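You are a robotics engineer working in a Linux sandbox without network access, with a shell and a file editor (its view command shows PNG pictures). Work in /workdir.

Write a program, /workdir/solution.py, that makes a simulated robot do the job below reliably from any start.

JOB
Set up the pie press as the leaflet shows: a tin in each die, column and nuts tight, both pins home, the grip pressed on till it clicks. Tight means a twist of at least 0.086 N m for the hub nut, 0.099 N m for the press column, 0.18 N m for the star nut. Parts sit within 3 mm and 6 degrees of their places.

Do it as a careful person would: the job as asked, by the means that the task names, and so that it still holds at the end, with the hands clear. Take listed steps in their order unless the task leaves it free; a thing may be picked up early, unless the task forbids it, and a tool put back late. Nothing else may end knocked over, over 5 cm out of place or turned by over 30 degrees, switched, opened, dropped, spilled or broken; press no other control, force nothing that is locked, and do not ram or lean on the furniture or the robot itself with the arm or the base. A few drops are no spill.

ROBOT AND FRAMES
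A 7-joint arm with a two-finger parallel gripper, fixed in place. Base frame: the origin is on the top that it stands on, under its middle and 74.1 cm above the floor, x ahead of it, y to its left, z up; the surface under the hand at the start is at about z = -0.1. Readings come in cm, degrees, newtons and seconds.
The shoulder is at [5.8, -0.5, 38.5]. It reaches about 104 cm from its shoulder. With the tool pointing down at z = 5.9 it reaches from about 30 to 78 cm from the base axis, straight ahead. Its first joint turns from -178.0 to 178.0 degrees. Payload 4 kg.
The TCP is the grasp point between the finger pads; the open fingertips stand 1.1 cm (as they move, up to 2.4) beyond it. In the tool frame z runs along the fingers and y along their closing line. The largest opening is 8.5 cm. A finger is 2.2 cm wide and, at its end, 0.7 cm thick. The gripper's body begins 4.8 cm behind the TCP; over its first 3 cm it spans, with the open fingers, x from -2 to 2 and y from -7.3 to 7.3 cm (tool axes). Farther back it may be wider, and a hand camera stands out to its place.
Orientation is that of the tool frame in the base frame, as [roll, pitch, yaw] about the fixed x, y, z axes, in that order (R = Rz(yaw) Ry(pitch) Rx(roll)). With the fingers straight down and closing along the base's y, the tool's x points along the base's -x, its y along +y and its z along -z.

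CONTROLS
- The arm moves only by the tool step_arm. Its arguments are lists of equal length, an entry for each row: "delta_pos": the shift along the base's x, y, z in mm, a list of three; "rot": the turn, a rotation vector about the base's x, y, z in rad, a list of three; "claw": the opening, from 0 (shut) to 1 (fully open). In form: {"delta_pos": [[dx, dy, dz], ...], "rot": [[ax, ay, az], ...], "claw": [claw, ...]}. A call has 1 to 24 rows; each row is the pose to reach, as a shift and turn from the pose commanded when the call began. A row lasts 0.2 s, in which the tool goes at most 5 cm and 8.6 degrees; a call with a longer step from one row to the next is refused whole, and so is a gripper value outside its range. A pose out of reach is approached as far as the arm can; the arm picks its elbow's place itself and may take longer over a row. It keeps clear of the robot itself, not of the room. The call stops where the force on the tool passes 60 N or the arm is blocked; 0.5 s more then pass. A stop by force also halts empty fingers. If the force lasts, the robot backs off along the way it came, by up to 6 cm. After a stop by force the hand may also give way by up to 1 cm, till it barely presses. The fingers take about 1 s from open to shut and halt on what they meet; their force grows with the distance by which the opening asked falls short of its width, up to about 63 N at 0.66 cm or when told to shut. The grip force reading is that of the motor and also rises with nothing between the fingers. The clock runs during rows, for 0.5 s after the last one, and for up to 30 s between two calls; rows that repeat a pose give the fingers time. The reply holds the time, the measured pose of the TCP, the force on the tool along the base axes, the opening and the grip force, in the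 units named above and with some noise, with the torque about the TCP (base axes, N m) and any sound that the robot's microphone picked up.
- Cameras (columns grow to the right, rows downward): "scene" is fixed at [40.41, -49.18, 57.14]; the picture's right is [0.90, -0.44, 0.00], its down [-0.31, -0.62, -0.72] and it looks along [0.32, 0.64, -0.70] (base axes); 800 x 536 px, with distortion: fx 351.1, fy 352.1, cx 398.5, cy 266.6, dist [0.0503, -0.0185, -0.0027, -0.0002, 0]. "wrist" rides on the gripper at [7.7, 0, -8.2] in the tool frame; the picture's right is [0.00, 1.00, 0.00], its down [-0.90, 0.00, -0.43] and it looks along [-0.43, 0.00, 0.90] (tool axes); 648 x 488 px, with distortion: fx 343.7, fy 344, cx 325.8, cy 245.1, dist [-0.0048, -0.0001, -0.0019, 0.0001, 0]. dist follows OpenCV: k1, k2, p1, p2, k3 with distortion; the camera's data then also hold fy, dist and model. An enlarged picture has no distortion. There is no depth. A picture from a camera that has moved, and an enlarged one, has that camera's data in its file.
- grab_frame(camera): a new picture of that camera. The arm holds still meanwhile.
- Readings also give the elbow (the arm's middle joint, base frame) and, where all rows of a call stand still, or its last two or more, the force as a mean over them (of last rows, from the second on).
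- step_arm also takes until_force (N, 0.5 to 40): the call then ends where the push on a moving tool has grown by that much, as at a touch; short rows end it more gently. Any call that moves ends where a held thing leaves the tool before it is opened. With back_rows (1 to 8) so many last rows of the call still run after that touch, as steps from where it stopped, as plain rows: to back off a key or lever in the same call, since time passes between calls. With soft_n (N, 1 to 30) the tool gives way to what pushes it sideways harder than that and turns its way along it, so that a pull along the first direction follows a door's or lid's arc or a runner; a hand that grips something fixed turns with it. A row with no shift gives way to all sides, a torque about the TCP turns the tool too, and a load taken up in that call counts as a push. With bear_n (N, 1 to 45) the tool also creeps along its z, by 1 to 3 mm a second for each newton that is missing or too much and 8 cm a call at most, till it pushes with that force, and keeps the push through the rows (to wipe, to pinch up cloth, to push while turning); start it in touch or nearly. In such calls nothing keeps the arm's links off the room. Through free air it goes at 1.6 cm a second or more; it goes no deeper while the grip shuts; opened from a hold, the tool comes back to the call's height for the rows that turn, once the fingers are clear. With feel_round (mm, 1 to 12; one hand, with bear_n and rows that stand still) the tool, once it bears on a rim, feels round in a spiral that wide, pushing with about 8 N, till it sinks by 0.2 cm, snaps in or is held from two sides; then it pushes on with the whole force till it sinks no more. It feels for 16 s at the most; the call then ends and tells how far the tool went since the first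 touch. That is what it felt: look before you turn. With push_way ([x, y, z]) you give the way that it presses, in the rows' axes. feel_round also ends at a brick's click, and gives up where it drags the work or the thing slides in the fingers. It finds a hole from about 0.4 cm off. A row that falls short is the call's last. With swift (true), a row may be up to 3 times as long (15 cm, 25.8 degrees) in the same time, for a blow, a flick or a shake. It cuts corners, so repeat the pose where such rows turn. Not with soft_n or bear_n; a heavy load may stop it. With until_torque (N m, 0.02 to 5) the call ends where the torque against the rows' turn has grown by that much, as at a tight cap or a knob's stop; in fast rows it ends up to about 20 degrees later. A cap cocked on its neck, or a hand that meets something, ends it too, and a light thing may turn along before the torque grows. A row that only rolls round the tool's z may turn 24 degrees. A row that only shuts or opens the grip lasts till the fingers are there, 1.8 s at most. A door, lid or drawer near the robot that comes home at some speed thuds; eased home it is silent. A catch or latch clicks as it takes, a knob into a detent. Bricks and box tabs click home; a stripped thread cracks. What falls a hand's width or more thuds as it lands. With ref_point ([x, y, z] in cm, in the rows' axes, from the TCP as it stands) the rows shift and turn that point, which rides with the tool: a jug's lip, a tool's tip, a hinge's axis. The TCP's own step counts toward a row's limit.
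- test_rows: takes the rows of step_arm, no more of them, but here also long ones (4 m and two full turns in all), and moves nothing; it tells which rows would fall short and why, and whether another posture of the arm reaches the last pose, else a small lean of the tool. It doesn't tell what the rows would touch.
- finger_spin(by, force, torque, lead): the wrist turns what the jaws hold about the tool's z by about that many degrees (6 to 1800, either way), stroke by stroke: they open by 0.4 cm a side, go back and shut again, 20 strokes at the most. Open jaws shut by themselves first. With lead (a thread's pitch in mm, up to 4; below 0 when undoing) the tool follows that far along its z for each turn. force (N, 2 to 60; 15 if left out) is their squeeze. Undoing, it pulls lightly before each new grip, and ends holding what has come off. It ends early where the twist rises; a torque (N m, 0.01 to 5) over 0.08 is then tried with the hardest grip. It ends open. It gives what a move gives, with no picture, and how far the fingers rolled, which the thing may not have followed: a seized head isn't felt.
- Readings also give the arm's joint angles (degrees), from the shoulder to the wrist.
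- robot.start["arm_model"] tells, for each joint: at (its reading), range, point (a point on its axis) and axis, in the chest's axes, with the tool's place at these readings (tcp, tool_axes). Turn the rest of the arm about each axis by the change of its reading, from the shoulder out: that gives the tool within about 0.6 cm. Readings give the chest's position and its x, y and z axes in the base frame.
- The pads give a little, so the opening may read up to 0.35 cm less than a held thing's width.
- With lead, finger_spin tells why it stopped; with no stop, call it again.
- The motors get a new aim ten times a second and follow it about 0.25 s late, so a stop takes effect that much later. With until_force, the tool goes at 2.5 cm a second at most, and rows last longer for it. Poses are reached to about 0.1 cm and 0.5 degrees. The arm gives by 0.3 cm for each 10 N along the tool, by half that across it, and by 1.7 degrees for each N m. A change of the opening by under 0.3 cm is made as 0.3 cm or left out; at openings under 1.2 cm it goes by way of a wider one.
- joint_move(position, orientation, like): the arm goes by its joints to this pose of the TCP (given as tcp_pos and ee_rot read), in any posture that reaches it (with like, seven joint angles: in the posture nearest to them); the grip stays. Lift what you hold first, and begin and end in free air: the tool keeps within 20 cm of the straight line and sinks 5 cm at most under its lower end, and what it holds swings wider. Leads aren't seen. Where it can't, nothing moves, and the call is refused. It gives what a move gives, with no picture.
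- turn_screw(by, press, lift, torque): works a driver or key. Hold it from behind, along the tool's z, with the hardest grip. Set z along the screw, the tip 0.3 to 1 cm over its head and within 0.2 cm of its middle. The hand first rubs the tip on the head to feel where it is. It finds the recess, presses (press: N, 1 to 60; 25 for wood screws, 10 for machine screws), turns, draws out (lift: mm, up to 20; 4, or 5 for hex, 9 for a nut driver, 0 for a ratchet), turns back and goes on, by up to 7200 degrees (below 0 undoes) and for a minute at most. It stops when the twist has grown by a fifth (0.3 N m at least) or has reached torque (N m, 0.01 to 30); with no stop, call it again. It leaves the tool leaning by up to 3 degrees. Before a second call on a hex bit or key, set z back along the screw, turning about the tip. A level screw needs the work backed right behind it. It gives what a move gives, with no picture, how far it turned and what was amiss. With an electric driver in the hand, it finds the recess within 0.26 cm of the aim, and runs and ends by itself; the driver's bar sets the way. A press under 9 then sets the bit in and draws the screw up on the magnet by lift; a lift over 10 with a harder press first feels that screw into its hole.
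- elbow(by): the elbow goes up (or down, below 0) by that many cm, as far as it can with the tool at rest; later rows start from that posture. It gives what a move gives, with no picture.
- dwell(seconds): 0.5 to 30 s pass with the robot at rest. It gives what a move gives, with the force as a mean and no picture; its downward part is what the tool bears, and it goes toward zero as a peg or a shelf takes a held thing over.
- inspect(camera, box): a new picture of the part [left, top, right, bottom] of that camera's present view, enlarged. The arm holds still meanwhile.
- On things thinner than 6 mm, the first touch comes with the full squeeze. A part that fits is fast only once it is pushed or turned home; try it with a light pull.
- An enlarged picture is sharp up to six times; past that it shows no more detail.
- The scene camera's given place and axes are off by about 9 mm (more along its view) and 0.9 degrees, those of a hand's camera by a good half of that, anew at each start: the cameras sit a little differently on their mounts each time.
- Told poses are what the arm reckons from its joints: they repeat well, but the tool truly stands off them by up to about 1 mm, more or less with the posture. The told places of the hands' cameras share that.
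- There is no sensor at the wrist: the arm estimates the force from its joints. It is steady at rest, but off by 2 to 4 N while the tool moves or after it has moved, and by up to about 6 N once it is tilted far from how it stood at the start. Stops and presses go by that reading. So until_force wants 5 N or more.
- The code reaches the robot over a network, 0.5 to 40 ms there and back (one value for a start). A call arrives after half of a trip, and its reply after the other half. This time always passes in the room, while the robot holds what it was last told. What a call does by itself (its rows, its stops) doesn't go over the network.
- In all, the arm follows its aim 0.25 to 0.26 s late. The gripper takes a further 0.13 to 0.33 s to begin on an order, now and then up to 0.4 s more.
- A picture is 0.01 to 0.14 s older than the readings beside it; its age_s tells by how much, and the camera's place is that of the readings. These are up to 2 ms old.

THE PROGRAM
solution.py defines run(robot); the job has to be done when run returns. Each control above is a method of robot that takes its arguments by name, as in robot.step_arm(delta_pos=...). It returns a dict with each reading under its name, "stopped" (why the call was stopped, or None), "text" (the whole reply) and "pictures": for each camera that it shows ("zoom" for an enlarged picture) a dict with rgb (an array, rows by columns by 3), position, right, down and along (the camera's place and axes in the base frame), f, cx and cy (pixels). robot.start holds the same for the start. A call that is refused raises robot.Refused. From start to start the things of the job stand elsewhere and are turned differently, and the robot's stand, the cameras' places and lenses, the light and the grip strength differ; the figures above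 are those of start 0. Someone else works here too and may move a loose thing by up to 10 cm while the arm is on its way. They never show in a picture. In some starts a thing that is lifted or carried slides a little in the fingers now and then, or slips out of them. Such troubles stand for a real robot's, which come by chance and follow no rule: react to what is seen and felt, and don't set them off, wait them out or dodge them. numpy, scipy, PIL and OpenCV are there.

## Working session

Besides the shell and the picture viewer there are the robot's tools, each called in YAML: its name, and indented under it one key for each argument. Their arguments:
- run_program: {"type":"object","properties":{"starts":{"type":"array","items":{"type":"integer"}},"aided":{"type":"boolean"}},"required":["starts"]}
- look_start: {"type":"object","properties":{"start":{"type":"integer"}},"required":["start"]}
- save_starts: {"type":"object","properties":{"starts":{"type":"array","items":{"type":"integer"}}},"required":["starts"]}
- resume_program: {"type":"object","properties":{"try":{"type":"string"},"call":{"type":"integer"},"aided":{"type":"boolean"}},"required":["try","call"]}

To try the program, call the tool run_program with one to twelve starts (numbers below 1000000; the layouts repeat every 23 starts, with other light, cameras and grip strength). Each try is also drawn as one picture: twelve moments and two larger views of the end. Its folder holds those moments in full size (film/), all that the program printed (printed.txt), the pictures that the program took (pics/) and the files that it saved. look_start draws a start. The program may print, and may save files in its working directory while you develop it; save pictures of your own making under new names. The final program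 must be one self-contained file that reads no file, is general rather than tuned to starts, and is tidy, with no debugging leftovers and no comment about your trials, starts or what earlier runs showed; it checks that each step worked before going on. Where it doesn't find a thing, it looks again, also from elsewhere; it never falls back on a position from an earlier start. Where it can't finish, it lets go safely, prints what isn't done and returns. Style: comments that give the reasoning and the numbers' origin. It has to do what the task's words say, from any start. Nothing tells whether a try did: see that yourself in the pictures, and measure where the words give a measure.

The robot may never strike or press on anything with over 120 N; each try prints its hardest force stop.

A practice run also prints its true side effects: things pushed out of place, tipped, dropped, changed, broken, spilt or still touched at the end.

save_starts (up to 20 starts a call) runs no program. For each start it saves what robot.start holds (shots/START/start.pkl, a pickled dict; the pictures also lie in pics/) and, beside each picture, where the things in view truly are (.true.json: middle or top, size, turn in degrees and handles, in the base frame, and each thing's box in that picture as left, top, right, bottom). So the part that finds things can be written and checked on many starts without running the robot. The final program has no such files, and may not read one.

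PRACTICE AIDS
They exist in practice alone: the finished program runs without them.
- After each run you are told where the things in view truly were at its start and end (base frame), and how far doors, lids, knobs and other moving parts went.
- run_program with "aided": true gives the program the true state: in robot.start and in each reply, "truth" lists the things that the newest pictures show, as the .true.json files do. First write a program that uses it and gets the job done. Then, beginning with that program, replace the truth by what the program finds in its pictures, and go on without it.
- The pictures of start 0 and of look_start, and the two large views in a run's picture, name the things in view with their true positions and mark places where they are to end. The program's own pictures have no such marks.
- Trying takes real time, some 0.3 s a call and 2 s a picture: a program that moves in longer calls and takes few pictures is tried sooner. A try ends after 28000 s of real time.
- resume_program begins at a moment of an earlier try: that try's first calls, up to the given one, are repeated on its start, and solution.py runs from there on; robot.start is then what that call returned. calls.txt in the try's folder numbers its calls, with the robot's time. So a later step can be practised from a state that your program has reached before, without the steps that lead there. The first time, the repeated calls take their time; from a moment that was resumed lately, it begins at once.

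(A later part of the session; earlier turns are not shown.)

```bash
cd /workdir && cat src/70_bench.py; cat dev/tail.py dev/b.sh
```

```text
# ---------------------------------------------------------------------------
# Keeping track of the work.
# ---------------------------------------------------------------------------

BASE = PLATE + SPINDLE + STUD
PLATE_CORNERS = [(x, y, 0) for x in (-9.5, 9.5) for y in (-9.5, 14.5)]

SEEN = 0.45         # a model laid over clutter matches about a third of its edges, over its part most
CLEARLY = 0.06      # a freer fit always matches a little better; it has to gain this much to be believed
PATCH = 12.0        # side of the square that is searched for a missing part in one picture

ROUGHLY = Leeway((2, 2, 1, 0.6, 0.6, 4), (1.6, 1.6, 1.0), 0.4, [a * Z for a in (-2, 0, 2)])
SHOVED = Leeway((2, 2, 0, 0, 0, 4), (3, 3, 0), 0.3, grid((0, 0, 8), 2))
STANDING = Leeway((0.5, 0.5, 0, 0, 0, 2), (0.45, 0.45, 0), 0.15)
SEATED = Leeway((0.08, 0.08, 0.02, 0.1, 0.1, 1.5), (0.1, 0.1, 0), 0.1)
ASKEW = Leeway((0.5, 0.5, 0.3, 5, 5, 8), (0.6, 0.6, 0.6), 0.2, grid((8, 8, 0), 8))
# These two are in tool axes: the pads centre a part, and it can only slide and swivel between them.
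GRIPPED = Leeway((0.05, 0.03, 0.02, 0.1, 0.3, 0.1), (0.1, 0, 0), 0.1)
SLIPPED = Leeway((0.6, 0.04, 0.6, 0.5, 10, 0.5), (1.2, 0, 1.5), 0.15, grid((0, 24, 0), 4))


class Bench:
    """Knows where the press and the parts are, looks for them and moves the hand among them."""

    def __init__(self, robot):
        self.arm = Arm(robot)
        self.eye = Eye(robot, self.arm)
        self.board, self.bodies = None, {}      # the board's frame is the press frame as first found
        self.fixed_to_press = ["plate", "spindle", "stud"]
        self.held = self.grasp = None           # the part in the fingers, and its pose in the tool frame
        self.hold = None                        # how it is pinched
        self.plate_seen = None                  # the plate's pose as it last showed from the rest pose

    @property
    def press(self):
        return self.bodies["plate"].pose

    def room(self, *without):
        return Room(self.board, [body for body in self.bodies.values() if body not in (self.held, *without)])

    def loose_near(self, point, reach):
        """The parts not yet fitted that come within reach of a point, the nearest first."""
        gaps = {body: np.linalg.norm(body.points() - point, axis=1).min() for name, body in self.bodies.items()
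                if isinstance(body, Part) and name not in self.fixed_to_press}
        return [part for part in sorted(gaps, key=gaps.get) if gaps[part] < reach]

    def screens(self, body, point):
        """Shapes and poses of what may hide a body at a point from the hand camera."""
        near = [(other.shape, other.pose) for other in self.bodies.values()
                if other not in (body, self.held) and norm(other.middle() - point) < 12 + other.radius]
        if self.held not in (None, body):
            near.append((self.held.shape, self.arm.pose @ self.grasp))
        return near

    def travel(self, goal):
        """Takes the hand, with what it holds, to a pose by a clear way."""
        for _ in range(3):
            load = [(np.eye(4), limits(hand_shape(self.arm.width)))]
            if self.held:
                load.append((self.grasp, limits([self.held.box])))
            pace = 2.0 if self.held else 3.4
            stopped = self.arm.glide(*self.room().route(self.arm.aim, goal, load, pace), pace=pace + 1.5)
            self.check_grip()
            if norm(place(self.arm.pose) - place(goal)) < 0.2 and norm(turn_between(self.arm.pose, goal)) < 1:
                return
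            if stopped and "force" in stopped:
                break
            if "at its end" in self.arm.reply["text"] and norm(place(self.arm.pose) - place(goal)) > 0.2:
                self.arm.rest()
        raise Trouble(f"the hand did not arrive ({stopped})")

    def check_grip(self):
        """Fingers that have lost their part go on to the opening asked, which takes them a moment."""
        if not self.held:
            return
        if self.arm.width < self.hold.width - 0.3 or "left the tool" in (self.arm.reply["stopped"] or ""):
            self.arm.follow([self.arm.aim] * 4)
        if self.arm.width < self.arm.claw * FULL_OPENING + 0.1:
            self.lose()

    def lose(self):
        part, self.held = self.held, None
        part.lost_at = part.middle(self.arm.pose @ self.grasp)
        raise Trouble(f"the {part.name} is not in the fingers")

    def find_plate(self):
        """The press frame to about 1 cm, from the first of several pictures that shows the plate."""
        for camera, pose in (("wrist", REST), ("wrist", tool_pose((48, 0, 37), -25)),
                             ("wrist", tool_pose((63, 0, 37), 180)), ("scene", tool_pose((35, 25, 37), -90))):
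            self.arm.glide(pose)
            view = self.eye.picture(camera)
            found = [locate(view, BASE, guess, [], guess, ROUGHLY) for guess in plate_candidates(view)]
            press, quality = max(found, key=lambda result: result[1], default=(None, 0))
            if quality > SEEN:
                return level(press)
        raise Trouble("the base plate is not to be seen")

    def survey(self):
        """Measures the press frame together with the hand camera's true mount. The fits leave under
        1 mm of play, far less than the told mount is off. Pictures from all round tell the two
        apart, since an error of the mount turns with the hand and the plate does not."""
        self.arm.rest()
        press = self.find_plate()
        middle = apply(press, np.mean(PLATE_CORNERS, 0))
        views, corners = [], []
        for yaw, lean in ((-45, 18), (-80, -15), (-160, 0), (-200, -25), (-270, 15), (-300, -5)):
            self.arm.glide(self.eye.viewpoint(middle, 36, bearing(middle) + yaw, lean))
            view = self.eye.look_at(apply(press, PLATE_CORNERS), 2)
            found, quality = locate(view, BASE, press, [], press, ROUGHLY)
            if quality > 0.6:
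                views.append(view)
                corners.append(view.pixels(apply(inv(view.pose) @ found, PLATE_CORNERS)))
        if len(views) < 4:
            raise Trouble("the base plate does not show clearly enough")

        # The unknowns: the mount (6), the press frame (4) and the arm's own error at each picture (3).
        def poses(k):
            return lambda x: (shift(x[10 + 3 * k:13 + 3 * k]) @ views[k].told @ shift(x[:3]) @ turn(x[3:6]),
                              shift(x[6:9]) @ press @ turn(x[9] * Z))

        def misfit(x):
            pairs = [poses(k)(x) for k in range(len(views))]
            pixels = [view.pixels(apply(inv(camera) @ plate, PLATE_CORNERS))
                      for view, (camera, plate) in zip(views, pairs)]
            return np.r_[x / spread, np.subtract(pixels, corners).ravel()]

        spread = np.r_[[0.6] * 6, [3.0] * 4, [0.035] * 3 * len(views)]
        x = fit_edges([(view, BASE, [], poses(k)) for k, view in enumerate(views)],
                      least_squares(misfit, 0 * spread).x, spread, (0.15, 0.08, 0.04, 0.04))
        self.eye.mount = shift(x[:3]) @ turn(x[3:6])
        self.board = poses(0)(x)[1]
        self.bodies = lay_out(self.board)

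    def viewpoints(self, target, distance):
        """Up to three tool poses that look at a point from different sides, with nothing in between."""
        room = self.room()
        poses = [self.eye.viewpoint(target, distance, bearing(target) + yaw, lean)
                 for yaw in range(-300, -20, 30) for lean in range(-60, 61, 15)]
        cameras = np.array([place(pose @ self.eye.on_tool) for pose in poses])
        near, screens = target + grid((2, 2, 0), 2), self.screens(None, target)
        costs = vec(*[room.cost(pose, [FULL_OPENING]) for pose in poses])
        for k in np.flatnonzero(costs < np.inf):
            costs[k] += 8 * hidden_by(screens, near + 3 * unit(cameras[k] - target), cameras[k]).mean()
        return [poses[k] for k in best_apart(1 / (1 + costs), cameras, 3, 0.45 * distance)]

    def withdraw(self):
        """Goes to the rest pose. The plate stands loose on the board, and a sideways push may have
        shifted the whole press; seen from one and the same posture, a shift of 0.5 mm shows."""
        with suppress(Trouble):
            self.travel(REST)
        self.arm.rest()
        plate = self.bodies["plate"]
        found, quality = locate(self.eye.look_at(plate.points(), 3), PLATE, plate.pose,
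                                self.screens(plate, plate.middle()), plate.pose, SHOVED)
        if quality < SEEN:
            raise Trouble("the base plate is not where it was")
        if self.plate_seen is None:
            self.plate_seen = found
        if abs(plate.points(found) - plate.points(self.plate_seen)).max() > 0.07:
            change, self.plate_seen = found @ inv(self.plate_seen), found
            for name in self.fixed_to_press:
                self.bodies[name].pose = change @ self.bodies[name].pose

    def measure(self, part, pose, frame, likely, possible):
        """Fits a part near a pose in a new picture. One picture shows depth poorly, so the fit with
        the likely leeway stands unless the wider one is clearly better. None if the part isn't there."""
        view = self.eye.look_at(part.points(pose), 1.0)
        others = self.screens(part, part.middle(pose))
        (near, quality), (wide, wide_quality) = (locate(view, part.shape, pose, others, frame, leeway)
                                                 for leeway in (likely, possible))
        # The lever is seen edge on, where a wrong height and slope can match better by chance.
        if wide_quality > quality + CLEARLY * (2.5 if part.shape is LEVER else 1):
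            near, quality = wide, wide_quality - CLEARLY
        return near if quality > SEEN else None

    def sight(self, part, likely=STANDING):
        """Looks closely at a part where it was last known, and tells whether it is there."""
        found = self.measure(part, part.pose, shift(part.middle()), likely, ASKEW)
        if found is not None:
            part.pose = found
        return found is not None

    def candidates(self, part, view, spot, leaning):
        """Poses near a spot at which a picture may show the part, the likeliest first. Every attitude
        is tried at every place, at the height where the part would rest there."""
        room, step = self.room(part), float(np.clip(part.radius / 10, 0.28, 0.5))
        spots, guesses, scores = spot + grid((PATCH / 2 + 1, PATCH / 2 + 1, 0), step), [], []
        for twin in self.bodies.values():
            if twin.shape is part.shape and twin is not part and twin.lost_at is None:
                spots = spots[np.linalg.norm((spots - twin.middle())[:, :2], axis=1) > 1.5]
        for attitude in part.resting(8) + (part.leaning(12) if leaning else []):
            places = room.settled(part.points(attitude), spots)
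            middle = np.median(places, 0)
            score = view.scan(part.shape, shift(middle) @ attitude, [], places - middle, step)
            for k in best_apart(score, places, 3, 1.5):
                guesses.append(shift(places[k]) @ attitude)
                scores.append(score[k])
        marks = np.array([np.r_[part.middle(pose), 3 * pose[:3, 2], 3 * pose[:3, 1] * (part.repeat == 360)]
                          for pose in guesses])
        guesses = [guesses[k] for k in best_apart(scores, marks, 24, 1.0)]
        guesses += [pose for pose in (part.pose, part.seat) if pose is not None]
        found = [self.refine(part, [view], guess, step) for guess in guesses]
        return [pose for pose, quality in sorted(found, key=lambda pair: -pair[1]) if quality > SEEN]

    def refine(self, part, views, pose, slack):
        """Fits a part, free in all directions, to pictures. Returns its pose and its mean match."""
        frame, others = shift(part.middle(pose)), self.screens(part, part.middle(pose))
        terms = [(view, part.shape, others, lambda x, view=view: (view.pose, nudged(pose, frame, x))) for view in views]
        found = nudged(pose, frame, fit_edges(terms, np.zeros(6), (1, 1, 1, 15, 15, 15), np.geomspace(slack, 0.02, 6)))
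        if any(twin.shape is part.shape and twin is not part and twin.lost_at is None
               and norm(twin.middle() - part.middle(found)) < 1 for twin in self.bodies.values()):
            return found, 0.0
        return found, np.mean([view.match(part.shape, found, others) for view in views])

    def cross_check(self, part, view, pose):
        """Looks at a candidate from another side, which also fixes its depth. Returns its pose or None."""
        middle = part.middle(pose)
        ray = unit(place(view.pose) - middle)
        self.travel(min(self.viewpoints(middle, 18 + part.radius), default=REST,
                        key=lambda tool: unit(place(tool @ self.eye.on_tool) - middle) @ ray))
        second = self.eye.look_at(part.points(pose), 1.5)
        pose, _ = locate(second, part.shape, pose, self.screens(part, middle), shift(middle) @ turn(swing(Z, ray)),
                         Leeway((0.1, 0.1, 1.5, 0, 0, 0), (0, 0, 2.4), 0.2))
        pose, quality = self.refine(part, [view, second], pose, 0.15)
        if quality < SEEN + CLEARLY:
            return None
        # A thin part can only be pinched if its height is exact, and what it lies flat on tells that best.
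        if not part.repeat:
            pose = pose @ turn(heading(pose[2, :3]) * Z)
        for up in part.ups:
            flat = turn_about(part.middle(pose), swing(pose[:3, :3] @ up, Z)) @ pose
            flat = shift(self.room(part).settled(part.points(flat), np.zeros((1, 3)))[0]) @ flat
            if abs(part.points(flat) - part.points(pose)).max() < NEARLY:
                return flat
        return pose

    def search(self, part):
        """Finds a part that was moved or has fallen, patch by patch outward from where it was lost.
        Near there it may lean on something or be hidden from one side; farther off it has rolled."""
        spots = part.lost_at + grid((4 * PATCH, 4 * PATCH, 0), PATCH)
        spots[:, 2] = self.press[2, 3]
        spots = spots[box_distances(apply(inv(self.board), spots), BOARD_LOW, BOARD_HIGH + 10 * Y) < 8]
        away = np.linalg.norm((spots - part.lost_at)[:, :2], axis=1) / PATCH
        looks = sorted((away[k] + 1.5 * side, k, side) for k in range(len(spots)) for side in range(3))
        for _, k, side in looks[:45]:
            with suppress(Trouble):
                for viewpoint in self.viewpoints(spots[k], 22 + part.radius)[side:side + 1]:
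                    self.travel(viewpoint)
                    view = self.eye.look_at([spots[k]], 0.7 * PATCH + part.radius)
                    for pose in self.candidates(part, view, spots[k], leaning=away[k] < 1.5)[:1]:
                        found = self.cross_check(part, view, pose)
                        if found is not None:
                            part.pose, part.lost_at = found, None
                            return
        raise Trouble(f"the {part.name} is not to be found")

# ======================= development tail (not part of the final program) =======================
import copy,pickle,time,functools,os,traceback
np.set_printoptions(precision=2,suppress=True,linewidth=250)
log=functools.partial(print,file=open('log.txt','w',buffering=1))
J=[None]; NP=[0]; T0=time.time(); DEPTH=[0]
def six(P): return np.r_[place(P),turn_between(np.eye(4),P)]
def name_of(shape): return next((k.lower() for k,v in globals().items() if v is shape and k.isupper()),'?')
def dump(view,tag,items):
    NP[0]+=1; im=np.uint8(view.image)
    for (sh,P,oth),col in zip(items,[(255,0,255),(0,255,0),(0,255,255)]*9):
        p,n,w=view.outline(sh,P,oth,8)
        for q in view.pixels(apply(inv(view.pose)@P,p)): cv2.circle(im,(int(q[0]*8),int(q[1]*8)),9,col,-1,cv2.LINE_AA,3)
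    v=copy.copy(view); v.image=cv2.imencode('.jpg',np.uint8(v.image),[cv2.IMWRITE_JPEG_QUALITY,97,cv2.IMWRITE_JPEG_SAMPLING_FACTOR,cv2.IMWRITE_JPEG_SAMPLING_FACTOR_444])[1]; v.smooth=v.maps=None; v.hand=(J[0].arm.width,v.hand[1])
    tag=f'{NP[0]:03d}_{tag.replace(" ","")}'
    pickle.dump((v.__dict__,[P for _,P,_ in items],state()),open(f'v{tag}.pkl','wb')); cv2.imwrite(f'o{tag}.jpg',im[...,::-1],[cv2.IMWRITE_JPEG_QUALITY,80])
    return NP[0]
def state():
    j=J[0]
    return dict(board=j.board,mount=j.eye.mount,on_tool=j.eye.on_tool,poses={n:b.pose for n,b in j.bodies.items()},fixed=list(j.fixed_to_press),held=j.held and j.held.name,grasp=j.grasp,tool=j.arm.pose)
def truth(part,pose):
    j=J[0]; c=part.middle(pose); key=part.name.rstrip(' 1234')
    t=[t for t in j.arm.robot.truth if t['name'].endswith(key)]
    if not t: return ''
    t=min(t,key=lambda t:norm(t['centre']-c)); return f"T{(t['centre']-c)@j.board[:3,:3]} tilt {t['tilt']} yaw {t['yaw']}"
SKIP=('t','force','width','grasp_force','mean force','torque','text','truth','pictures','tcp_pos','ee_rot','elbow','chest position','chest axes','joint angles',"joints allow a turn about the tool's z of",'arm_model','stops so far')
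class Spy:
    def __init__(s,robot):
        s.r=robot; s.start=robot.start; s.Refused=robot.Refused; s.last={}; s.n=FIRST; s.truth=[]; s.note(robot.start,'start',{})
    def note(s,r,name,k):
        odd={k:(v[:130] if isinstance(v,str) else v) for k,v in r.items() if v is not None and k not in SKIP and not k.startswith('stopped in') and 'times; it has' not in k}
        if 'until_force' in k and 'changed' in str(r['stopped']): odd.pop('stopped')
        if odd or name in('joint_move','elbow'): log('  !call',s.n,name,odd,r.get('joint angles'),r.get('elbow'))
        if r.get('pictures'): s.truth=r.get('truth',[])
        j=J[0]
        for t in r.get('truth',[]) if r.get('pictures') else []:
            old=s.last.setdefault(t['name'],[]); c=vec(*t['centre'])
            if j and j.bodies and old and min(norm(c-o) for o in old)>.4 and min(norm(c-(b.middle(j.arm.pose@j.grasp) if b is j.held else b.middle())) for b in j.bodies.values() if t['name'].endswith(b.name.rstrip(' 1234')) or b.name=='plate')>.4:
                log('  !moved',s.n,t['name'],apply(inv(j.board),c),t['tilt'],t['yaw'])
            old.append(c)
    def __getattr__(s,name):
        def f(**k):
            r=getattr(s.r,name)(**k); s.n+=1; s.note(r,name,k); return r
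        return f
def wrap_method(cls,name):
    def deco(g):
        f=getattr(cls,name); setattr(cls,name,lambda s,*a,**k:g(lambda:f(s,*a,**k),s,*a,**k))
    return deco
LOC=[]; _locate=locate
def locate(view,shape,pose,others,frame,leeway):
    P,q=_locate(view,shape,pose,others,frame,leeway); LOC.append((view,shape,P,others,q,six(inv(frame)@P@inv(pose)@frame))); del LOC[:-12]; return P,q
@wrap_method(Bench,'measure')
def _(f,s,part,pose,frame,likely,*a):
    del LOC[:]; P=f(); tag='h' if part is s.held else 's'
    n=dump(LOC[0][0],tag+part.name,[l[1:4] for l in LOC]+[(part.shape,pose,LOC[0][3])]*(P is None))
    wide=P is None or P is not LOC[0][2]
    log(f' {tag}{n}',part.name,[round(l[4],2) for l in LOC],LOC[0][5],*(['WIDE' if P is not None else 'NONE',LOC[-1][5]] if wide else []),truth(part,pose if P is None else P)); return P
@wrap_method(Bench,'survey')
def _(f,s):
    f(); log('survey',[round(l[4],2) for l in LOC],six(s.board),six(s.eye.mount))
@wrap_method(Bench,'search')
def _(f,s,part):
    log('SEARCH',part.name,'call',s.arm.robot.n); del LOC[:]
    try: f()
    finally:
        for l in LOC: log('  cand',dump(l[0],'q'+part.name,[l[1:4]]),round(l[4],2),apply(inv(s.board),part.middle(l[2])),l[2][2,2].round(2),truth(part,l[2]))
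@wrap_method(Bench,'guesses')
def _(f,s,view,part,*a):
    g=f(); dump(view,'g'+part.name,[(part.shape,P,[]) for P in g]); return g
@wrap_method(Bench,'find_press_again')
def _(f,s):
    f(); log('press again',round(LOC[-1][4],2),LOC[-1][5])
@wrap_method(Fitter,'take')
def _(f,s,part,hold,tool):
    l,t=lean_and_twist(part.pose@tool); log('take',part.name,'hold',part.holds.index(hold),'lean',round(norm(l)),'twist',round(t),'load',round(shoulder_load(part.pose@tool,part.mass),2),'call',s.arm.robot.n); return f()
@wrap_method(Fitter,'lift')
def _(f,s):
    r=s.arm.reply; log(' gripped',r['width'],r['grasp_force'],r['force'],np.int32(r['joint angles'])); f()
@wrap_method(Fitter,'push')
def _(f,s,goal,*a):
    f0=vec(*s.arm.reply['force']); out=f(); r=s.arm.reply; log(' push',*a,apply(inv(goal),place(s.arm.pose@s.grasp)),'STOP' if r['stopped'] else '','dF',(r['force']-f0)@goal[:3,:3],r['width'],r['grasp_force'],'call',s.arm.robot.n); return out
@wrap_method(Assembly,'offer')
def _(f,s,goal,*a):
    g=f(); log(' offer',apply(inv(goal),place(g)),np.int32(s.arm.reply['joint angles'])); return g
@wrap_method(Fitter,'let_go')
def _(f,s):
    log('LET GO call',s.arm.robot.n); return f()
class Enough(Exception): pass
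@wrap_method(Assembly,'mount')
def _(f,s,name,fit):
    if name in s.fixed_to_press: return
    f(); save(name)
    if name==UNTIL: raise Enough()
def save(tag):
    j=J[0]; j.arm.follow([j.arm.aim]); tag=tag.replace(' ','')
    log('=== state',tag,'call',j.arm.robot.n,'t',j.arm.reply['t'],'real',round(time.time()-T0))
    pickle.dump((state(),{c:dict(p,rgb=p['rgb'].shape) for c,p in j.arm.robot.start['pictures'].items()}),open(f'state_{tag}.pkl','wb'))
def restore(j,st):
    j.board,j.eye.mount,j.eye.on_tool,j.fixed_to_press=st['board'],st['mount'],st['on_tool'],list(st['fixed']); j.bodies=lay_out(j.board)
    for n,p in st['poses'].items():
        if n in j.bodies: j.bodies[n].pose=p
_print=print
def print(*a): _print(*a); log('PRINT',*a)
_run=run; _init=Bench.__init__
def __init(s,robot): _init(s,robot); J[0]=s
Bench.__init__=__init
def run(robot):
    robot=Spy(robot)
    if RESUME:
        st,pics=pickle.load(open(RESUME,'rb')); robot.start['pictures']={c:dict(p,rgb=np.zeros(p['rgb'],np.uint8)) for c,p in pics.items()}
        Bench.survey=lambda s:(restore(s,st),globals().get('prepare',lambda j:0)(s))
    else:
        sv=Bench.survey; Bench.survey=lambda s:(sv(s),save('survey'),globals().get('prepare',lambda j:0)(s))
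    try: _run(robot)
    except Enough: pass
    except Exception: log(traceback.format_exc()); raise
    log('END real',round(time.time()-T0))
#!/bin/bash
# b.sh [UNTIL] [RUN STATE] ; env X=extra python file.  Builds solution.py with the dev tail; prints the call to resume from.
cd /workdir; R=None; F=0
if [ -n "$2" ]; then d=$(ls -d runs/$2*|head -1); R="'/workdir/$d/state_$3.pkl'"; F=$(grep "=== state $3 " $d/log.txt | awk '{print $5}'); echo resume $d call $F; grep "=== state $3 " $d/log.txt; awk -v f=$F '$1>=f-1&&$1<=f+1' $d/calls.txt; fi
(cat src/*.py dev/tail.py; echo "RESUME=$R; FIRST=$F; UNTIL='${1:-end}'"; [ -n "$X" ] && cat $X) > solution.py
python3 -m py_compile solution.py
```

```bash
cd /workdir && cat dev/sim.py dev/p2.py dev/lib.py dev/ev.py dev/ed.py dev/m.py; nproc; free -g; ls runs | tail -15
```

```text
# kinematic stand-in for the robot, with perfect sight: exercises planning only
exec(open('/workdir/dev/lib.py').read())
class Kin(Fake):
    class Refused(Exception): pass
    def __init__(s,k):
        super().__init__(k); s.P=REST.copy(); s.w=8.5; s.t=0; s.rows=[]
    def rep(s,**k): return dict(dict(tcp_pos=place(s.P),ee_rot=Rotation.from_matrix(s.P[:3,:3]).as_euler('xyz',degrees=True),width=s.w,stopped=None,text='',heard='snap',elbow=[0,0,0],force=[0,0,0]),**k)
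    def step_arm(s,delta_pos,rot,claw,**o):
        P0=s.P
        for d,r in zip(delta_pos,rot):
            P=shift(np.array(d)/10)@turn_about(place(P0),np.degrees(r))@P0
            assert norm(place(P)-place(s.P))<5.01 and norm(turn_between(s.P,P))<8.6,'long row'
            s.P=P; s.rows.append(P); s.t+=.2
        s.t+=.5; s.w=claw[-1]*8.5; return s.rep()
    def joint_move(s,position,orientation,like):
        s.P=shift(position); s.P[:3,:3]=Rotation.from_euler('xyz',orientation,degrees=True).as_matrix(); return s.rep()
    def finger_spin(s,**k): return s.rep(stopped='torque asked')
def sim_job(k):
    j=Assembly(Kin(k)); j.board=press_of(k); j.bodies=lay_out(j.board); j.arm.rest()
    j.check_grip=lambda:0; j.measure=lambda part,pose,*a:pose; j.find_press_again=lambda:0
    off=j.offer; j.offer=lambda g,d,gs:off(g,d,[])
    tk=j.take; j.out=[]
    def take(part,h,T,*a):
        l,t=lean_and_twist(part.pose@T); j.out.append(f'{part.name}:h{part.holds.index(h) if h in part.holds else "?"} l{norm(l):.0f} t{t:.0f}'); return tk(part,h,T,*a)
    j.take=take
    return j
exec(open('/workdir/dev/sim.py').read())
for k in map(int,sys.argv[1:]):
    j=sim_job(k); t=time.time()
    try:
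        for n,f in j.steps(): j.mount(n,f)
    except Trouble as e: j.out.append('FAIL '+str(e))
    print(k,round(time.time()-t),'t',round(j.arm.robot.t),'margin',round(min(map(reach_margin,j.arm.robot.rows)),1),', '.join(o for o in j.out if 'h0 l0' not in o),flush=True)
import glob,pickle,json,sys,os,time
os.chdir('/workdir/tmp')
exec(''.join(open(f).read() for f in sorted(glob.glob('/workdir/src/*.py'))))
np.set_printoptions(precision=2,suppress=True,linewidth=200)
def six(P): return np.r_[place(P),turn_between(np.eye(4),P)]
def press_of(k):
    t=json.load(open(f'/workdir/shots/{k}/pics/000_scene.true.json'))['things']
    g={x['name']:vec(*x['centre']) for x in t}
    a,b=g['turntable'],g['press punch']; yaw=heading(b-a)-heading(vec(71.5,-1.5))
    return shift(b[0],b[1],b[2]-4.8-BOARD)@turn(yaw*Z)@shift(-39,-4,0)
class Fake:
    def __init__(s,k=1): s.start=pickle.load(open(f'/workdir/shots/{k}/start.pkl','rb'))
def job_of(k):
    j=Assembly(Fake(k)); j.board=press_of(k); j.bodies=lay_out(j.board); return j
def load_view(pattern):
    d,poses,st=pickle.load(open(sorted(glob.glob('/workdir/runs/'+pattern))[0],'rb'))
    v=View.__new__(View); v.__dict__=d; v.image=np.float32(cv2.imdecode(v.image,1)); v.smooth=cv2.GaussianBlur(v.image,(0,0),1.0); v.maps={}
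    j=Assembly(Fake()); j.arm.width=v.hand[0]; j.arm.pose=j.arm.aim=st['tool']; v.hand=(hand_shape(v.hand[0]),v.hand[1])
    j.board,j.eye.mount,j.eye.on_tool,j.fixed_to_press=st['board'],st['mount'],st['on_tool'],list(st['fixed']); j.bodies=lay_out(j.board)
    for n,p in st['poses'].items():
        if n in j.bodies: j.bodies[n].pose=p
    j.held=j.bodies.get(st['held']); j.grasp=st['grasp']; j.eye.look_at=lambda *a:v
    return v,poses,j
def overlay(v,items):
    im=np.uint8(v.image)
    for (sh,P,oth),col in zip(items,[(255,0,255),(0,255,0),(0,255,255)]*9):
        p,n,w=v.outline(sh,P,oth,5)
        for q in v.pixels(apply(inv(v.pose)@P,p)): cv2.circle(im,(int(q[0]*8),int(q[1]*8)),7,col,-1,cv2.LINE_AA,3)
    return im[...,::-1]
# events in the logs of a batch:  ev.py RUN [stop-pattern]
import sys,glob,re
for d in sorted(glob.glob(f'/workdir/runs/{sys.argv[1]}*')):
    try: L=[re.sub(' +',' ',l.rstrip()).replace('[ ','[') for l in open(d+'/log.txt')]
    except OSError: continue
    print('##',d.split('/')[-1],L[-1][:60]); pushes=0; part=''
    for l in L:
        if len(sys.argv)>2 and sys.argv[2] in l: break
        if l.startswith('take'): pushes=0; part=l
        if l.startswith(' push'): pushes+=1
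        if l.startswith('===') and pushes>(2 if 'lever' in l or 'grip' in l else 1): print(' pushes',pushes,l[10:])
        show=any(k in l for k in('PRINT','SEARCH','!moved','NONE','Error','NOTE')) or ('!call' in l and not any(k in l for k in('joint_move {}','elbow {}',"spin {'fingers",'torque asked',"'snap'}")))
        m=re.search(r'WIDE \[(.*?)\]',l)
        if m:
            v=[abs(float(x)) for x in m[1].split()]; show|=max(v[:3])>.22 or max(v[3:5])>2.5
        m=re.search(r'^ [hs]\d.* T\[(.*?)\]',l)
        if m: show|=max(abs(float(x)) for x in m[1].split())>.2
        if show: print(l.replace("'stopped': 'stopped in ","").replace('; the commanded pose is now the measured one','').replace('out of reach, approached as far as the arm can','OOR').replace(' (1 is at the shoulder)','')[:190])
def sub(path,*pairs):
    path='/workdir/'+path; s=open(path).read()
    for old,new in zip(pairs[::2],pairs[1::2]):
        assert s.count(old)==1,(s.count(old),old); s=s.replace(old,new)
    open(path,'w').write(s)
def cut(path,a,b,new):
    path='/workdir/'+path; s=open(path).read(); i=s.index(a); k=s.index(b,i) if b else len(s); open(path,'w').write(s[:i]+new+s[k:])
import sys,cv2,numpy as np,glob
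fs=[f for a in sys.argv[2:] for f in sorted(glob.glob(f'/workdir/runs/{sys.argv[1]}*/{a}*'))]
ims=[cv2.resize(cv2.imread(f),(648,488)) for f in fs]
for im,f in zip(ims,fs): cv2.putText(im,'/'.join(f.split('/')[3:]),(4,16),0,.55,(0,255,255),1,cv2.LINE_AA)
n=3 if len(ims)>4 or len(ims)==3 else min(2,len(ims))
while len(ims)%n: ims.append(ims[0]*0)
cv2.imwrite('/workdir/tmp/v.png',np.vstack([np.hstack(ims[i:i+n]) for i in range(0,len(ims),n)]))
2
               total        used        free      shared  buff/cache   available
Mem:               3           0           3           0           0           3
Swap:              0           0           0
022_start2
023_start2
024_start12
024_start7
025_start100
025_start101
025_start102
025_start103
025_start105
025_start106
025_start107
025_start108
025_start109
025_start110
025_start111
```

```bash
cd /workdir && cut -c1-170 runs/025_start100/log.txt | head -230 | tail -120
```

```text
 h50 die 2 [0.84, 0.84] [-0.02  0.02  0.02 -0.02 -0.02 -0.01] T[-0.02  0.11 -0.06] tilt 1 yaw 94.0
 s51 die 2 [0.85, 0.87] [ 0.03 -0.02 -0.03  0.09  0.    0.14] T[-0.02  0.11 -0.17] tilt 1 yaw 94.0
  !call 216 joint_move {} [26.3, 28.8, 33.9, 79.1, -16.1, 76.9, 98.1] [24.7, 8.5, 75.21]
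=== state die2 call 217 t 712.8 real 1083
take die 3 hold 0 lean 35 twist -4 load 0.97 call 217
 s52 die 3 [0.87, 0.87] [-0.08 -0.15  0.    0.    0.   -0.61] T[-0.09  0.04 -0.04] tilt 0 yaw 136.0
 gripped 5.77 77.1 [1.4, -0.3, -0.8] [  3  84  43  39 -59  33  18]
 h53 die 3 [0.78, 0.79] [ 0.01 -0.03  0.02  0.01 -0.1   0.01] T[-0.09  0.04 -0.05] tilt 0 yaw 136.0
 h54 die 3 [0.84, 0.84] [-0.02  0.   -0.03  0.02  0.09  0.02] T[-0.04  0.11 -0.03] tilt 0 yaw 74.0
 offer [-0.04  0.02  0.02] [ 51  82  75  79 -48  56 -60]
 push [0.04 0.   0.23]  dF [-0.04  0.61  4.5 ] 5.68 70.4 call 231
 h55 die 3 [0.85, 0.83] [-0.    0.05 -0.    0.02  0.03  0.01] T[-0.07  0.08 -0.04] tilt 0 yaw 74.0
 s56 die 3 [0.88, 0.88] [-0.03  0.04 -0.03  0.02  0.05 -0.04] T[-0.07  0.1  -0.07] tilt 1 yaw 74.0
  !call 237 joint_move {} [28.1, 29.0, 36.7, 79.4, -17.3, 77.1, 99.1] [24.6, 9.19, 75.1]
=== state die3 call 238 t 760.6 real 1147
take die 4 hold 0 lean 55 twist -1 load 0.99 call 238
 s57 die 4 [0.81, 0.83] [-0.12 -0.15  0.    0.    0.    0.  ] T[-0.11  0.04 -0.04] tilt 0 yaw 136.0
 gripped 5.77 73.5 [1.9, -0.4, -2.1] [ -6  89  22  33 -80   7  58]
 h58 die 4 [0.81, 0.81] [ 0.   -0.04  0.03  0.   -0.33  0.  ] T[-0.05  0.03 -0.06] tilt 0 yaw 136.0
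 h59 die 4 [0.78, 0.79] [-0.05  0.06  0.03 -0.   -0.15 -0.01] T[-0.02 -0.05 -0.07] tilt 0 yaw 136.0
 offer [ 0.01  0.03 -0.02] [-16  76 -39 135 -26 -92  28]
 push [-0.04  0.01  0.16]  dF [0.73 0.97 5.4 ] 5.77 72.5 call 253
 h60 die 4 [0.86, 0.86] [ 0.01 -0.04  0.03 -0.01  0.24 -0.01] T[-0.08  0.04 -0.02] tilt 1 yaw 136.0
 s61 die 4 [0.81, 0.87] [ 0.02  0.02 -0.01 -0.03 -0.05 -0.01] WIDE [ 0.07  0.   -0.07 -0.06  0.44  0.01] T[-0.08  0.05  0.  ] tilt 0 yaw 136.0
  !call 259 joint_move {} [26.6, 28.8, 34.4, 79.3, -16.4, 76.9, 98.0] [24.71, 8.6, 75.2]
=== state die4 call 260 t 812.9 real 1214
take tin 1 hold 0 lean 0 twist 24 load 0.75 call 260
 s62 tin 1 [0.89, 0.93] [ 0.06 -0.03  0.    0.    0.   -1.28] T[-0.03  0.04 -0.07] tilt 0 yaw 136.0
 gripped 5.07 23.0 [0.7, 0.5, -0.6] [ 41  60  32  87 -41  44  53]
 h63 tin 1 [0.87, 0.87] [-0.    0.03  0.01  0.   -0.2   0.  ] T[-0.04 -0.03 -0.01] tilt 0 yaw 136.0
 h64 tin 1 [0.82, 0.82] [ 0.   -0.04  0.    0.01 -0.04  0.  ] T[ 0.    0.02 -0.05] tilt 0 yaw 98.0
 offer [0. 0. 0.] [ 17  54  43  90 -44  53  48]
 push [ 0.01 -0.04 -0.01]  dF [ 1.69 -1.91 -1.9 ] 5.07 22.7 call 273
 h65 tin 1 [0.82, 0.82] [-0.02 -0.   -0.01  0.01 -0.08  0.  ] T[-0.09  0.05 -0.02] tilt 0 yaw 98.0
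 s66 tin 1 [0.87, 0.88] [ 0.04 -0.01  0.    0.    0.06  0.  ] T[-0.06  0.04 -0.1 ] tilt 0 yaw 98.0
  !call 279 joint_move {} [26.4, 28.5, 33.6, 79.4, -15.7, 76.6, 97.5] [24.49, 8.51, 75.29]
=== state tin1 call 280 t 847.8 real 1250
take tin 2 hold 0 lean 0 twist 24 load 0.73 call 280
 s67 tin 2 [0.88, 0.93] [ 0.1  -0.03  0.    0.    0.   -1.05] T[-0.02  0.03 -0.07] tilt 0 yaw 136.0
 gripped 5.01 22.4 [1.6, 0.4, 0.5] [ 48  57  28  94 -39  38  55]
 h68 tin 2 [0.88, 0.88] [-0.02  0.   -0.02  0.01 -0.38  0.  ] T[-0.   -0.04 -0.05] tilt 0 yaw 136.0
 h69 tin 2 [0.81, 0.82] [ 0.02 -0.   -0.01 -0.    0.01  0.  ] T[-0.04  0.04 -0.06] tilt 0 yaw 88.0
 offer [-0.  0.  0.] [ 13  60  42  72 -42  61  40]
 push [ 0.03 -0.05  0.01]  dF [-1.15 -2.47  2.9 ] 5.01 22.3 call 292
 h70 tin 2 [0.85, 0.78] [-0.03 -0.02  0.02  0.03  0.03  0.  ] T[-0.02  0.01 -0.02] tilt 0 yaw 87.0
 s71 tin 2 [0.88, 0.89] [ 0.07  0.03 -0.02  0.02  0.02  0.03] T[ 0.02  0.05 -0.08] tilt 0 yaw 87.0
  !call 298 joint_move {} [26.6, 28.7, 34.1, 79.1, -15.9, 76.9, 97.7] [24.71, 8.6, 75.2]
=== state tin2 call 299 t 883.3 real 1293
take tin 3 hold 0 lean 0 twist 24 load 0.71 call 299
 s72 tin 3 [0.88, 0.92] [ 0.12 -0.01  0.    0.    0.    1.39] T[-0.04  0.02 -0.07] tilt 0 yaw 136.0
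 gripped 4.93 22.9 [2.0, -0.3, -1.2] [ 57  55  25  97 -36  35  56]
 h73 tin 3 [0.88, 0.88] [ 0.04  0.01 -0.   -0.01 -0.36 -0.  ] T[-0.07  0.02 -0.08] tilt 0 yaw 136.0
 h74 tin 3 [0.82, 0.82] [-0.    0.01 -0.    0.    0.04  0.  ] T[-0.09  0.03 -0.03] tilt 0 yaw 105.0
 offer [0. 0. 0.] [ 18  58  35  73 -35  59  59]
 push [-0.01 -0.01  0.02]  dF [0.22 2.85 2.7 ] 4.93 16.3 call 313
 h75 tin 3 [0.88, 0.88] [ 0.   -0.01  0.01  0.01  0.01  0.  ] T[-0.03  0.   -0.04] tilt 0 yaw 105.0
 s76 tin 3 [0.88, 0.89] [ 0.06  0.03 -0.02 -0.01  0.04  0.08] T[-0.02  0.06 -0.08] tilt 0 yaw 106.0
  !call 319 joint_move {} [26.7, 28.6, 34.5, 79.5, -16.4, 76.7, 98.5] [24.62, 8.59, 75.21]
=== state tin3 call 320 t 920.9 real 1335
take tin 4 hold 0 lean 0 twist 25 load 0.63 call 320
 s77 tin 4 [0.87, 0.92] [ 0.1   0.05  0.    0.    0.   -1.61] T[-0.    0.04 -0.07] tilt 0 yaw 136.0
 gripped 4.84 7.0 [-1.3, 0.9, -1.1] [ 55  50  20 114 -43  23  64]
 h78 tin 4 [0.89, 0.9] [ 0.    0.02  0.01  0.02 -0.26  0.  ] T[-0.01  0.02 -0.03] tilt 0 yaw 136.0
 h79 tin 4 [0.86, 0.86] [ 0.03 -0.02  0.02  0.02 -0.03  0.  ] T[-0.01  0.05 -0.01] tilt 0 yaw 78.0
 offer [0. 0. 0.] [ 25  53  42  92 -43  51  40]
 push [ 0.03  0.01 -0.03]  dF [ 0.11 -0.9   2.3 ] 4.84 6.8 call 333
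 h80 tin 4 [0.86, 0.86] [-0.04 -0.03 -0.01  0.03 -0.1   0.  ] T[-0.05  0.06  0.  ] tilt 0 yaw 78.0
 s81 tin 4 [0.89, 0.9] [ 0.03  0.05 -0.01  0.01  0.04  0.01] T[-0.06  0.03 -0.09] tilt 0 yaw 78.0
  !call 339 joint_move {} [26.2, 28.7, 33.7, 79.1, -16.0, 76.9, 97.9] [24.71, 8.49, 75.21]
=== state tin4 call 340 t 956.9 real 1372
take punch hold 0 lean 0 twist 26 load 0.56 call 340
 s82 punch [0.85, 0.88] [ 0.05  0.07  0.    0.    0.   -0.13] T[-0.1   0.01  0.01] tilt 0 yaw 136.0
 gripped 1.15 76.0 [2.3, -1.0, -1.2] [ 51  37  16 130 -38  16  64]
 h83 punch [0.76, 0.78] [-0.   -0.02  0.01 -0.23  0.18 -0.  ] T[ 0.01 -0.   -0.  ] tilt 0 yaw 136.0
  !moved 351 press punch [-0.09  5.42 10.56] 0 101.0
 h84 punch [0.42, 0.54] [ 0.13 -0.02  0.01 -0.04  0.35 -0.  ] WIDE [-0.26 -0.    0.46  0.19  3.07 -0.  ] T[-0.12 -0.03 -0.13] tilt 0 yaw 101.0
 offer [0. 0. 0.] [ 14  47  39  88 -34  57  61]
 push [ 0.   -0.09  0.2 ]  dF [0.68 1.53 3.4 ] 1.15 76.5 call 353
 h85 punch [0.58, 0.79] [ 0.05  0.01  0.   -0.04 -0.03  0.  ] WIDE [ 0.25  0.01  0.18  0.03 -3.12 -0.  ] T[-0.02 -0.02 -0.03] tilt 3 yaw 101.0
 s86 punch [0.83, 0.85] [ 0.07  0.01  0.02  0.34 -0.28  0.  ] T[-0.05  0.07 -0.03] tilt 0 yaw 102.0
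  !call 359 joint_move {} [25.6, 28.7, 32.8, 78.9, -15.5, 77.1, 97.7] [24.78, 8.3, 75.19]
=== state punch call 360 t 996.5 real 1424
take head hold 0 lean 0 twist 22 load 0.54 call 360
 s87 head [0.74, 0.74] [ 0.03  0.08  0.    0.    0.   -0.03] T[ 0.   -0.03 -0.08] tilt 0 yaw 136.0
 gripped 2.21 83.2 [0.2, 0.1, -2.6] [ 28  43   6 133 -52   5  74]
 h88 head [0.7, 0.7] [-0.02  0.01 -0.01  0.06 -0.25 -0.11] T[-0.06 -0.06  0.  ] tilt 0 yaw 137.0
  !moved 370 press head [ 0.07  8.74 19.86] 3 136.0
 h89 head [0.5, 0.72] [ 0.09 -0.01  0.07  0.15  0.91 -0.13] WIDE [-0.1  -0.04  0.33 -0.11  4.39 -0.12] T[-0.01 -0.05 -0.08] tilt 3 yaw 136.0
 offer [ 0. -0.  0.] [ 12  38  38  88 -26  62  78]
 push [0.02 0.06 0.36]  dF [2.72 1.06 6.1 ] 2.21 83.5 call 372
 h90 head [0.73, 0.73] [ 0.02  0.02  0.03 -0.02  0.11  0.06] T[ 0.02 -0.02 -0.05] tilt 1 yaw 136.0
 s91 head [0.76, 0.77] [-0.01 -0.03 -0.01 -0.09  0.09 -0.23] T[ 0.02 -0.01 -0.02] tilt 1 yaw 136.0
  !call 378 joint_move {} [26.6, 28.6, 34.0, 79.2, -15.8, 76.9, 97.8] [24.6, 8.6, 75.2]
=== state head call 379 t 1033.6 real 1488
take lever hold 0 lean 0 twist 38 load 0.66 call 379
 s92 lever [0.69, 0.73] [ 0.02  0.01  0.    0.    0.   -0.31] T[-0.06  0.08 -0.09] tilt 90 yaw 136.0
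 gripped 1.01 84.8 [-1.4, -1.5, 0.2] [ 25  53  25 108 -45  29  78]
 h93 lever [0.73, 0.72] [-0.03  0.01 -0.01 -0.01  0.47 -0.04] T[-0.08  0.06 -0.06] tilt 90 yaw 136.0
 h94 lever [0.77, 0.8] [-0.01  0.    0.01 -0.02  0.04 -0.05] T[-0.03  0.09 -0.1 ] tilt 91 yaw 136.0
 offer [-0.  0.  0.] [ 14  44  39  86 -30  60  77]
 push [-0.03 -0.   -0.04]  dF [-2.43  2.11 -0.  ] 1.01 84.6 call 391
 h95 lever [0.83, 0.83] [ 0.    0.01 -0.    0.01  0.13  0.  ] T[-0.04  0.   -0.04] tilt 91 yaw 136.0
 push [-0.02 -0.01 -0.03]  dF [ 0.9  -0.94 -0.3 ] 1.01 85.2 call 393
 s96 lever [0.82, 0.84] [-0.   -0.    0.    0.03 -0.01  0.07] T[ 0.    0.04 -0.07] tilt 91 yaw 136.0
  !call 398 joint_move {} [26.5, 28.7, 34.2, 79.1, -16.1, 77.1, 97.8] [24.71, 8.61, 75.19]
=== state lever call 399 t 1064.7 real 1530
take star nut hold 0 lean 0 twist 38 load 0.49 call 399
 s97 star nut [0.78, 0.78] [0.05 0.08 0.   0.   0.   0.04] 
 gripped 3.36 77.3 [0.1, 1.2, -0.1] [ 26  51 -15 142 -42 -17  81]
 h98 star nut [0.74, 0.76] [-0.03  0.01  0.02 -0.02  0.07  0.03] 
 h99 star nut [0.68, 0.68] [ 0.03 -0.02  0.01 -0.01  0.    0.01] 
 offer [-0.01  0.01  0.04] [ 14  40  46  93 -32  60  58]
 push [0.01 0.04 0.33] STOP dF [-1.69  0.62  0.9 ] 3.36 77.6 call 414
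 h100 star nut [0.71, 0.71] [-0.03 -0.01 -0.02  0.01 -0.03  0.  ] 
  !call 416 finger_spin {'fingers rolled': 960.0, 'strokes': 6} [21.0, 50.3, 61.0, 95.5, -48.4, 64.3, -169.5] [36.8, 10.91, 64.9]
  !call 417 finger_spin {'fingers rolled': 710.0, 'strokes': 5} [18.8, 48.0, 55.8, 95.5, -44.5, 61.5, -162.4] [36.22, 9.4, 66.21]
  !call 418 finger_spin {'stopped': 'the twist at the wrist rose to the torque asked for', 'fingers rolled': 476.0, 'strokes': 5} [3.9, 40.4, 28.7, 94.0, -23.7, 52.7, -74
 s101 star nut [0.77, 0.78] [-0.03  0.02  0.01  0.01 -0.01 -0.28] 
  !call 423 joint_move {} [26.1, 28.5, 33.3, 79.2, -15.5, 76.8, 97.7] [24.62, 8.39, 75.28]
=== state starnut call 424 t 1296.5 real 2042
```

```bash
cd /workdir && grep -h -o "'heard': '[^']*'" runs/02[0-5]*/log.txt | sort | uniq -c; for s in 100 105 109; do awk '/take pivot pin/{f=1} f{print} /PRINT/{if(f)exit}' runs/025_start$s/log.txt | cut -c1-190 | sed 's/  */ /g'; echo; done; for s in 101 102 106 107 108 110 111; do awk '/state pivotpin/{f=1} f&&/ s[0-9]* lever/{print; exit}' runs/025_start$s/log.txt| sed 's/  */ /g'; done
```

```text
     38 'heard': 'pop'
     48 'heard': 'snap'
      1 'heard': 'thud'
take pivot pin hold 0 lean 0 twist -75 load 0.66 call 424
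 s102 pivot pin [0.92, 0.93] [ 0.03 -0.04 0. -0. -0. 2.42] T[-0.07 0.06 -0.09] tilt 90 yaw 48.0
 gripped 1.51 67.4 [1.0, 0.1, -0.5] [ 60 58 44 110 -66 41 -15]
 h103 pivot pin [0.86, 0.89] [ 0. -0.02 0.03 -0. 0.09 -0.02] T[-0.06 0.03 -0.05] tilt 90 yaw 47.0
 h104 pivot pin [0.94, 0.94] [-0.05 0.02 0. 0. 0.03 0. ] T[-0.02 0.06 0. ] tilt 91 yaw -127.0
 offer [-0.06 -0.02 0.03] [ 38 58 61 91 -34 68 -15]
 push [0. 0.01 0.1 ] dF [-0.17 -1.04 2.1 ] 1.51 67.3 call 438
 h105 pivot pin [0.76, 0.78] [0.03 0. 0.01 0. 0.02 0. ] T[-0.03 0.09 -0.08] tilt 90 yaw -133.0
 s106 pivot pin [0.87, 0.81] [ 0.06 -0.05 -0.03 -1.6 -1.67 -1.07] T[-0.04 0.1 -0.04] tilt 92 yaw -92.0
 !call 444 joint_move {} [26.0, 28.7, 33.2, 79.0, -15.6, 77.0, 97.5] [24.71, 8.42, 75.21]
=== state pivotpin call 445 t 1338.8 real 2093
 s107 lever [0.79, 0.79] [ 0.09 -0.09 -0.02 0.02 -0.03 0.01] T[-0.01 0.04 -0.05] tilt 91 yaw 136.0
take grip hold 0 lean 0 twist 29 load 0.64 call 448
 s108 grip [0.76, 0.83] [ 0.07 0.04 0. -0. -0. 0.05] WIDE [ 0.07 0.05 0.03 -0.93 -2.11 0.06] 
 gripped 2.32 80.5 [-0.8, 0.0, 1.5] [ 35 51 23 115 -51 21 75]
 h109 grip [0.78, 0.8] [-0.05 0.03 0.03 -0. -0.15 0.04] 
 h110 grip [0.73, 0.74] [ 0.01 -0.02 0. 0. -0.18 -0.02] 
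 offer [-0.02 -0.02 0.1 ] [ 19 56 37 71 -34 63 67]
 push [-0.04 0.06 0.03] dF [-0.65 -1.3 -2.14] 2.32 80.9 call 461
 h111 grip [0.69, 0.69] [-0.01 -0.02 0. 0. -0.04 -0.04] 
 !call 463 step_arm {'heard': 'snap'} [16.7, 52.0, 36.8, 80.0, -34.1, 58.6, 73.5] [38.19, 9.0, 64.1]
 push 12 [0. 0.02 0.08] dF [ 1.3 -0.4 4.42] 2.32 80.7 call 463
 s112 grip [0.78, 0.8] [-0.02 -0.06 -0.28 -1.25 1.2 -0.3 ] 
PRINT Trying the grip again: the grip sits askew.

take pivot pin hold 0 lean 0 twist -73 load 0.66 call 451
 s111 pivot pin [0.92, 0.93] [-0.01 -0.08 0. -0. 0. 2.36] T[ 0.05 -0.01 -0.04] tilt 90 yaw 45.0
 gripped 1.52 50.1 [-0.6, -0.8, 0.1] [ 56 60 44 109 -66 42 -13]
 h112 pivot pin [0.84, 0.86] [-0.02 0.01 0. 0. 0.04 0.08] T[ 0.05 -0.04 -0.03] tilt 90 yaw 45.0
 h113 pivot pin [0.92, 0.93] [ 0.01 -0.02 0.02 0. -0.01 0.05] T[ 0.06 0.03 -0.09] tilt 90 yaw -132.0
 offer [0.03 0.01 0.05] [ 33 61 61 88 -35 70 -13]
 push [ 0.03 -0.07 0.07] dF [ 1.56 -0.38 2.69] 1.52 49.6 call 465
 h114 pivot pin [0.75, 0.68] [-0.05 0.05 0. 0. 0.09 0.02] T[-0.03 -0.03 -0.05] tilt 90 yaw -133.0
 s115 pivot pin [0.88, 0.84] [ 0.05 0.05 -0.02 -1.55 -1.5 -0.47] T[ 0.08 0.03 -0.05] tilt 92 yaw -128.0
 !call 471 joint_move {} [26.8, 28.7, 34.3, 79.3, -15.9, 76.7, 97.7] [24.61, 8.7, 75.22]
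=== state pivotpin call 472 t 1359.5 real 2118
 s116 lever [0.73, 0.76] [ 0. -0.02 -0.05 0.06 -0.05 -0.32] T[ 0.05 0.03 -0.11] tilt 91 yaw 134.0
take grip hold 0 lean 0 twist 31 load 0.65 call 475
 s117 grip [0.77, 0.82] [ 0.06 -0. 0. 0. 0. 0.12] 
 gripped 2.3 52.0 [0.3, -0.7, 1.1] [ 30 53 25 110 -49 26 75]
 h118 grip [0.8, 0.81] [-0.01 -0.02 -0.02 0. 0.13 0.12] 
 h119 grip [0.72, 0.72] [ 0.05 0.02 0.01 -0. 0.06 -0.05] 
 offer [ 0.01 -0.03 0.11] [ 15 58 38 66 -35 65 67]
 push [-0.02 -0.04 -0.03] dF [0.73 0.1 1.12] 2.3 51.8 call 488
 h120 grip [0.75, 0.75] [ 0.01 0. -0.01 0. -0.03 0.02] 
 !call 490 step_arm {'heard': 'snap'} [13.9, 55.0, 38.7, 75.9, -35.6, 61.1, 73.9] [39.81, 7.69, 62.31]
 push 12 [0.02 0.04 0.12] dF [1.31 0.5 1.81] 2.3 51.7 call 490
 s121 grip [0.76, 0.77] [-0.06 -0.07 -0.35 -1.59 1.64 0.19] 
PRINT Trying the grip again: the grip sits askew.

take pivot pin hold 0 lean 0 twist -75 load 0.68 call 413
 s101 pivot pin [0.93, 0.93] [-0. -0.07 0. 0. 0. 2.46] T[-0.04 -0. -0.02] tilt 90 yaw 50.0
 gripped 1.54 59.5 [1.5, 2.1, -0.7] [ 61 60 44 106 -64 42 -18]
 h102 pivot pin [0.91, 0.91] [-0.01 -0. -0.01 0. 0.01 -0. ] T[ 0.01 0.04 -0.08] tilt 90 yaw 50.0
 h103 pivot pin [0.92, 0.94] [ 0.02 0.02 0.02 -0. -0.03 0.03] T[ 0.05 -0.02 -0.05] tilt 90 yaw -130.0
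 offer [-0. -0.01 -0.04] [ 39 60 60 87 -34 70 -16]
 push [0.03 0.02 0.09] dF [ 3.27 0.81 -0.59] 1.54 59.6 call 426
 h104 pivot pin [0.74, 0.76] [ 0. 0.01 0.01 0. 0.02 -0. ] T[ 0.03 -0.06 -0.03] tilt 90 yaw -131.0
 s105 pivot pin [0.88, 0.88] [ 0.05 0. -0.03 -1.18 -1.34 -1.29] T[ 0. 0.01 -0.02] tilt 92 yaw -124.0
 !call 432 joint_move {} [26.1, 28.5, 33.2, 79.2, -15.4, 76.8, 97.4] [24.59, 8.41, 75.29]
=== state pivotpin call 433 t 1293.0 real 2030
 s106 lever [0.63, 0.77] [ 0.15 -0.1 0. 0.03 0. -1.39] T[-0.06 -0.03 0.01] tilt 91 yaw 138.0
take grip hold 0 lean 0 twist 28 load 0.66 call 436
 s107 grip [0.81, 0.83] [ 0.05 0.03 0. -0. 0. 0.04] 
 gripped 2.3 72.7 [2.4, 0.9, -0.1] [ 37 54 25 108 -47 28 70]
 h108 grip [0.78, 0.79] [-0.03 -0.01 -0.02 0. 0.18 0.03] 
 h109 grip [0.71, 0.71] [-0. -0.01 -0. -0. -0.03 -0.07] 
 offer [ 0.04 -0.02 0.07] [ 20 59 37 63 -34 67 63]
 push [-0.04 0.02 0.01] dF [ 1.99 -0.9 -0.2 ] 2.3 72.9 call 449
 h110 grip [0.72, 0.72] [-0. 0.03 -0. 0. 0.09 0.05] 
 !call 451 step_arm {'heard': 'snap'} [18.8, 55.3, 36.7, 73.4, -33.6, 62.0, 69.3] [39.18, 10.6, 62.1]
 push 12 [-0.03 0.05 0.07] dF [-1.84 1.6 0.06] 2.3 72.8 call 451
 s111 grip [0.8, 0.81] [-0.08 -0.07 -0.32 -1.82 1.66 0.16] 
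PRINT Trying the grip again: the grip sits askew.

 s106 lever [0.67, 0.78] [ 0.11 -0.11 -0.01 0.02 -0.04 -0.01] T[-0.1 -0.03 0. ] tilt 91 yaw 137.0
 s98 lever [0.8, 0.81] [ 0.12 -0.13 -0.01 0.02 -0.02 -1.36] T[ 0.04 -0.02 -0.01] tilt 91 yaw 130.0
 s98 lever [0.75, 0.71] [ 0.12 -0.1 -0.03 0. -0.03 -1.09] T[-0.08 0.01 -0.04] tilt 91 yaw 131.0
 s98 lever [0.77, 0.79] [ 0.02 -0.05 -0.03 0.05 -0.04 -0.85] T[-0.08 -0.08 0.06] tilt 91 yaw 135.0
 s124 lever [0.81, 0.85] [ 0. -0.02 -0.03 0.02 -0.02 0.1 ] T[-0.01 -0.05 0.01] tilt 91 yaw 132.0
 s106 lever [0.78, 0.8] [ 0.14 -0.1 -0.01 0.03 -0.02 -1.1 ] T[-0.07 0.08 -0.01] tilt 91 yaw 130.0
 s103 lever [0.79, 0.78] [ 0.05 -0.04 -0.02 0.01 -0.01 -1.08] T[-0.03 0.12 -0.02] tilt 91 yaw 139.0
```

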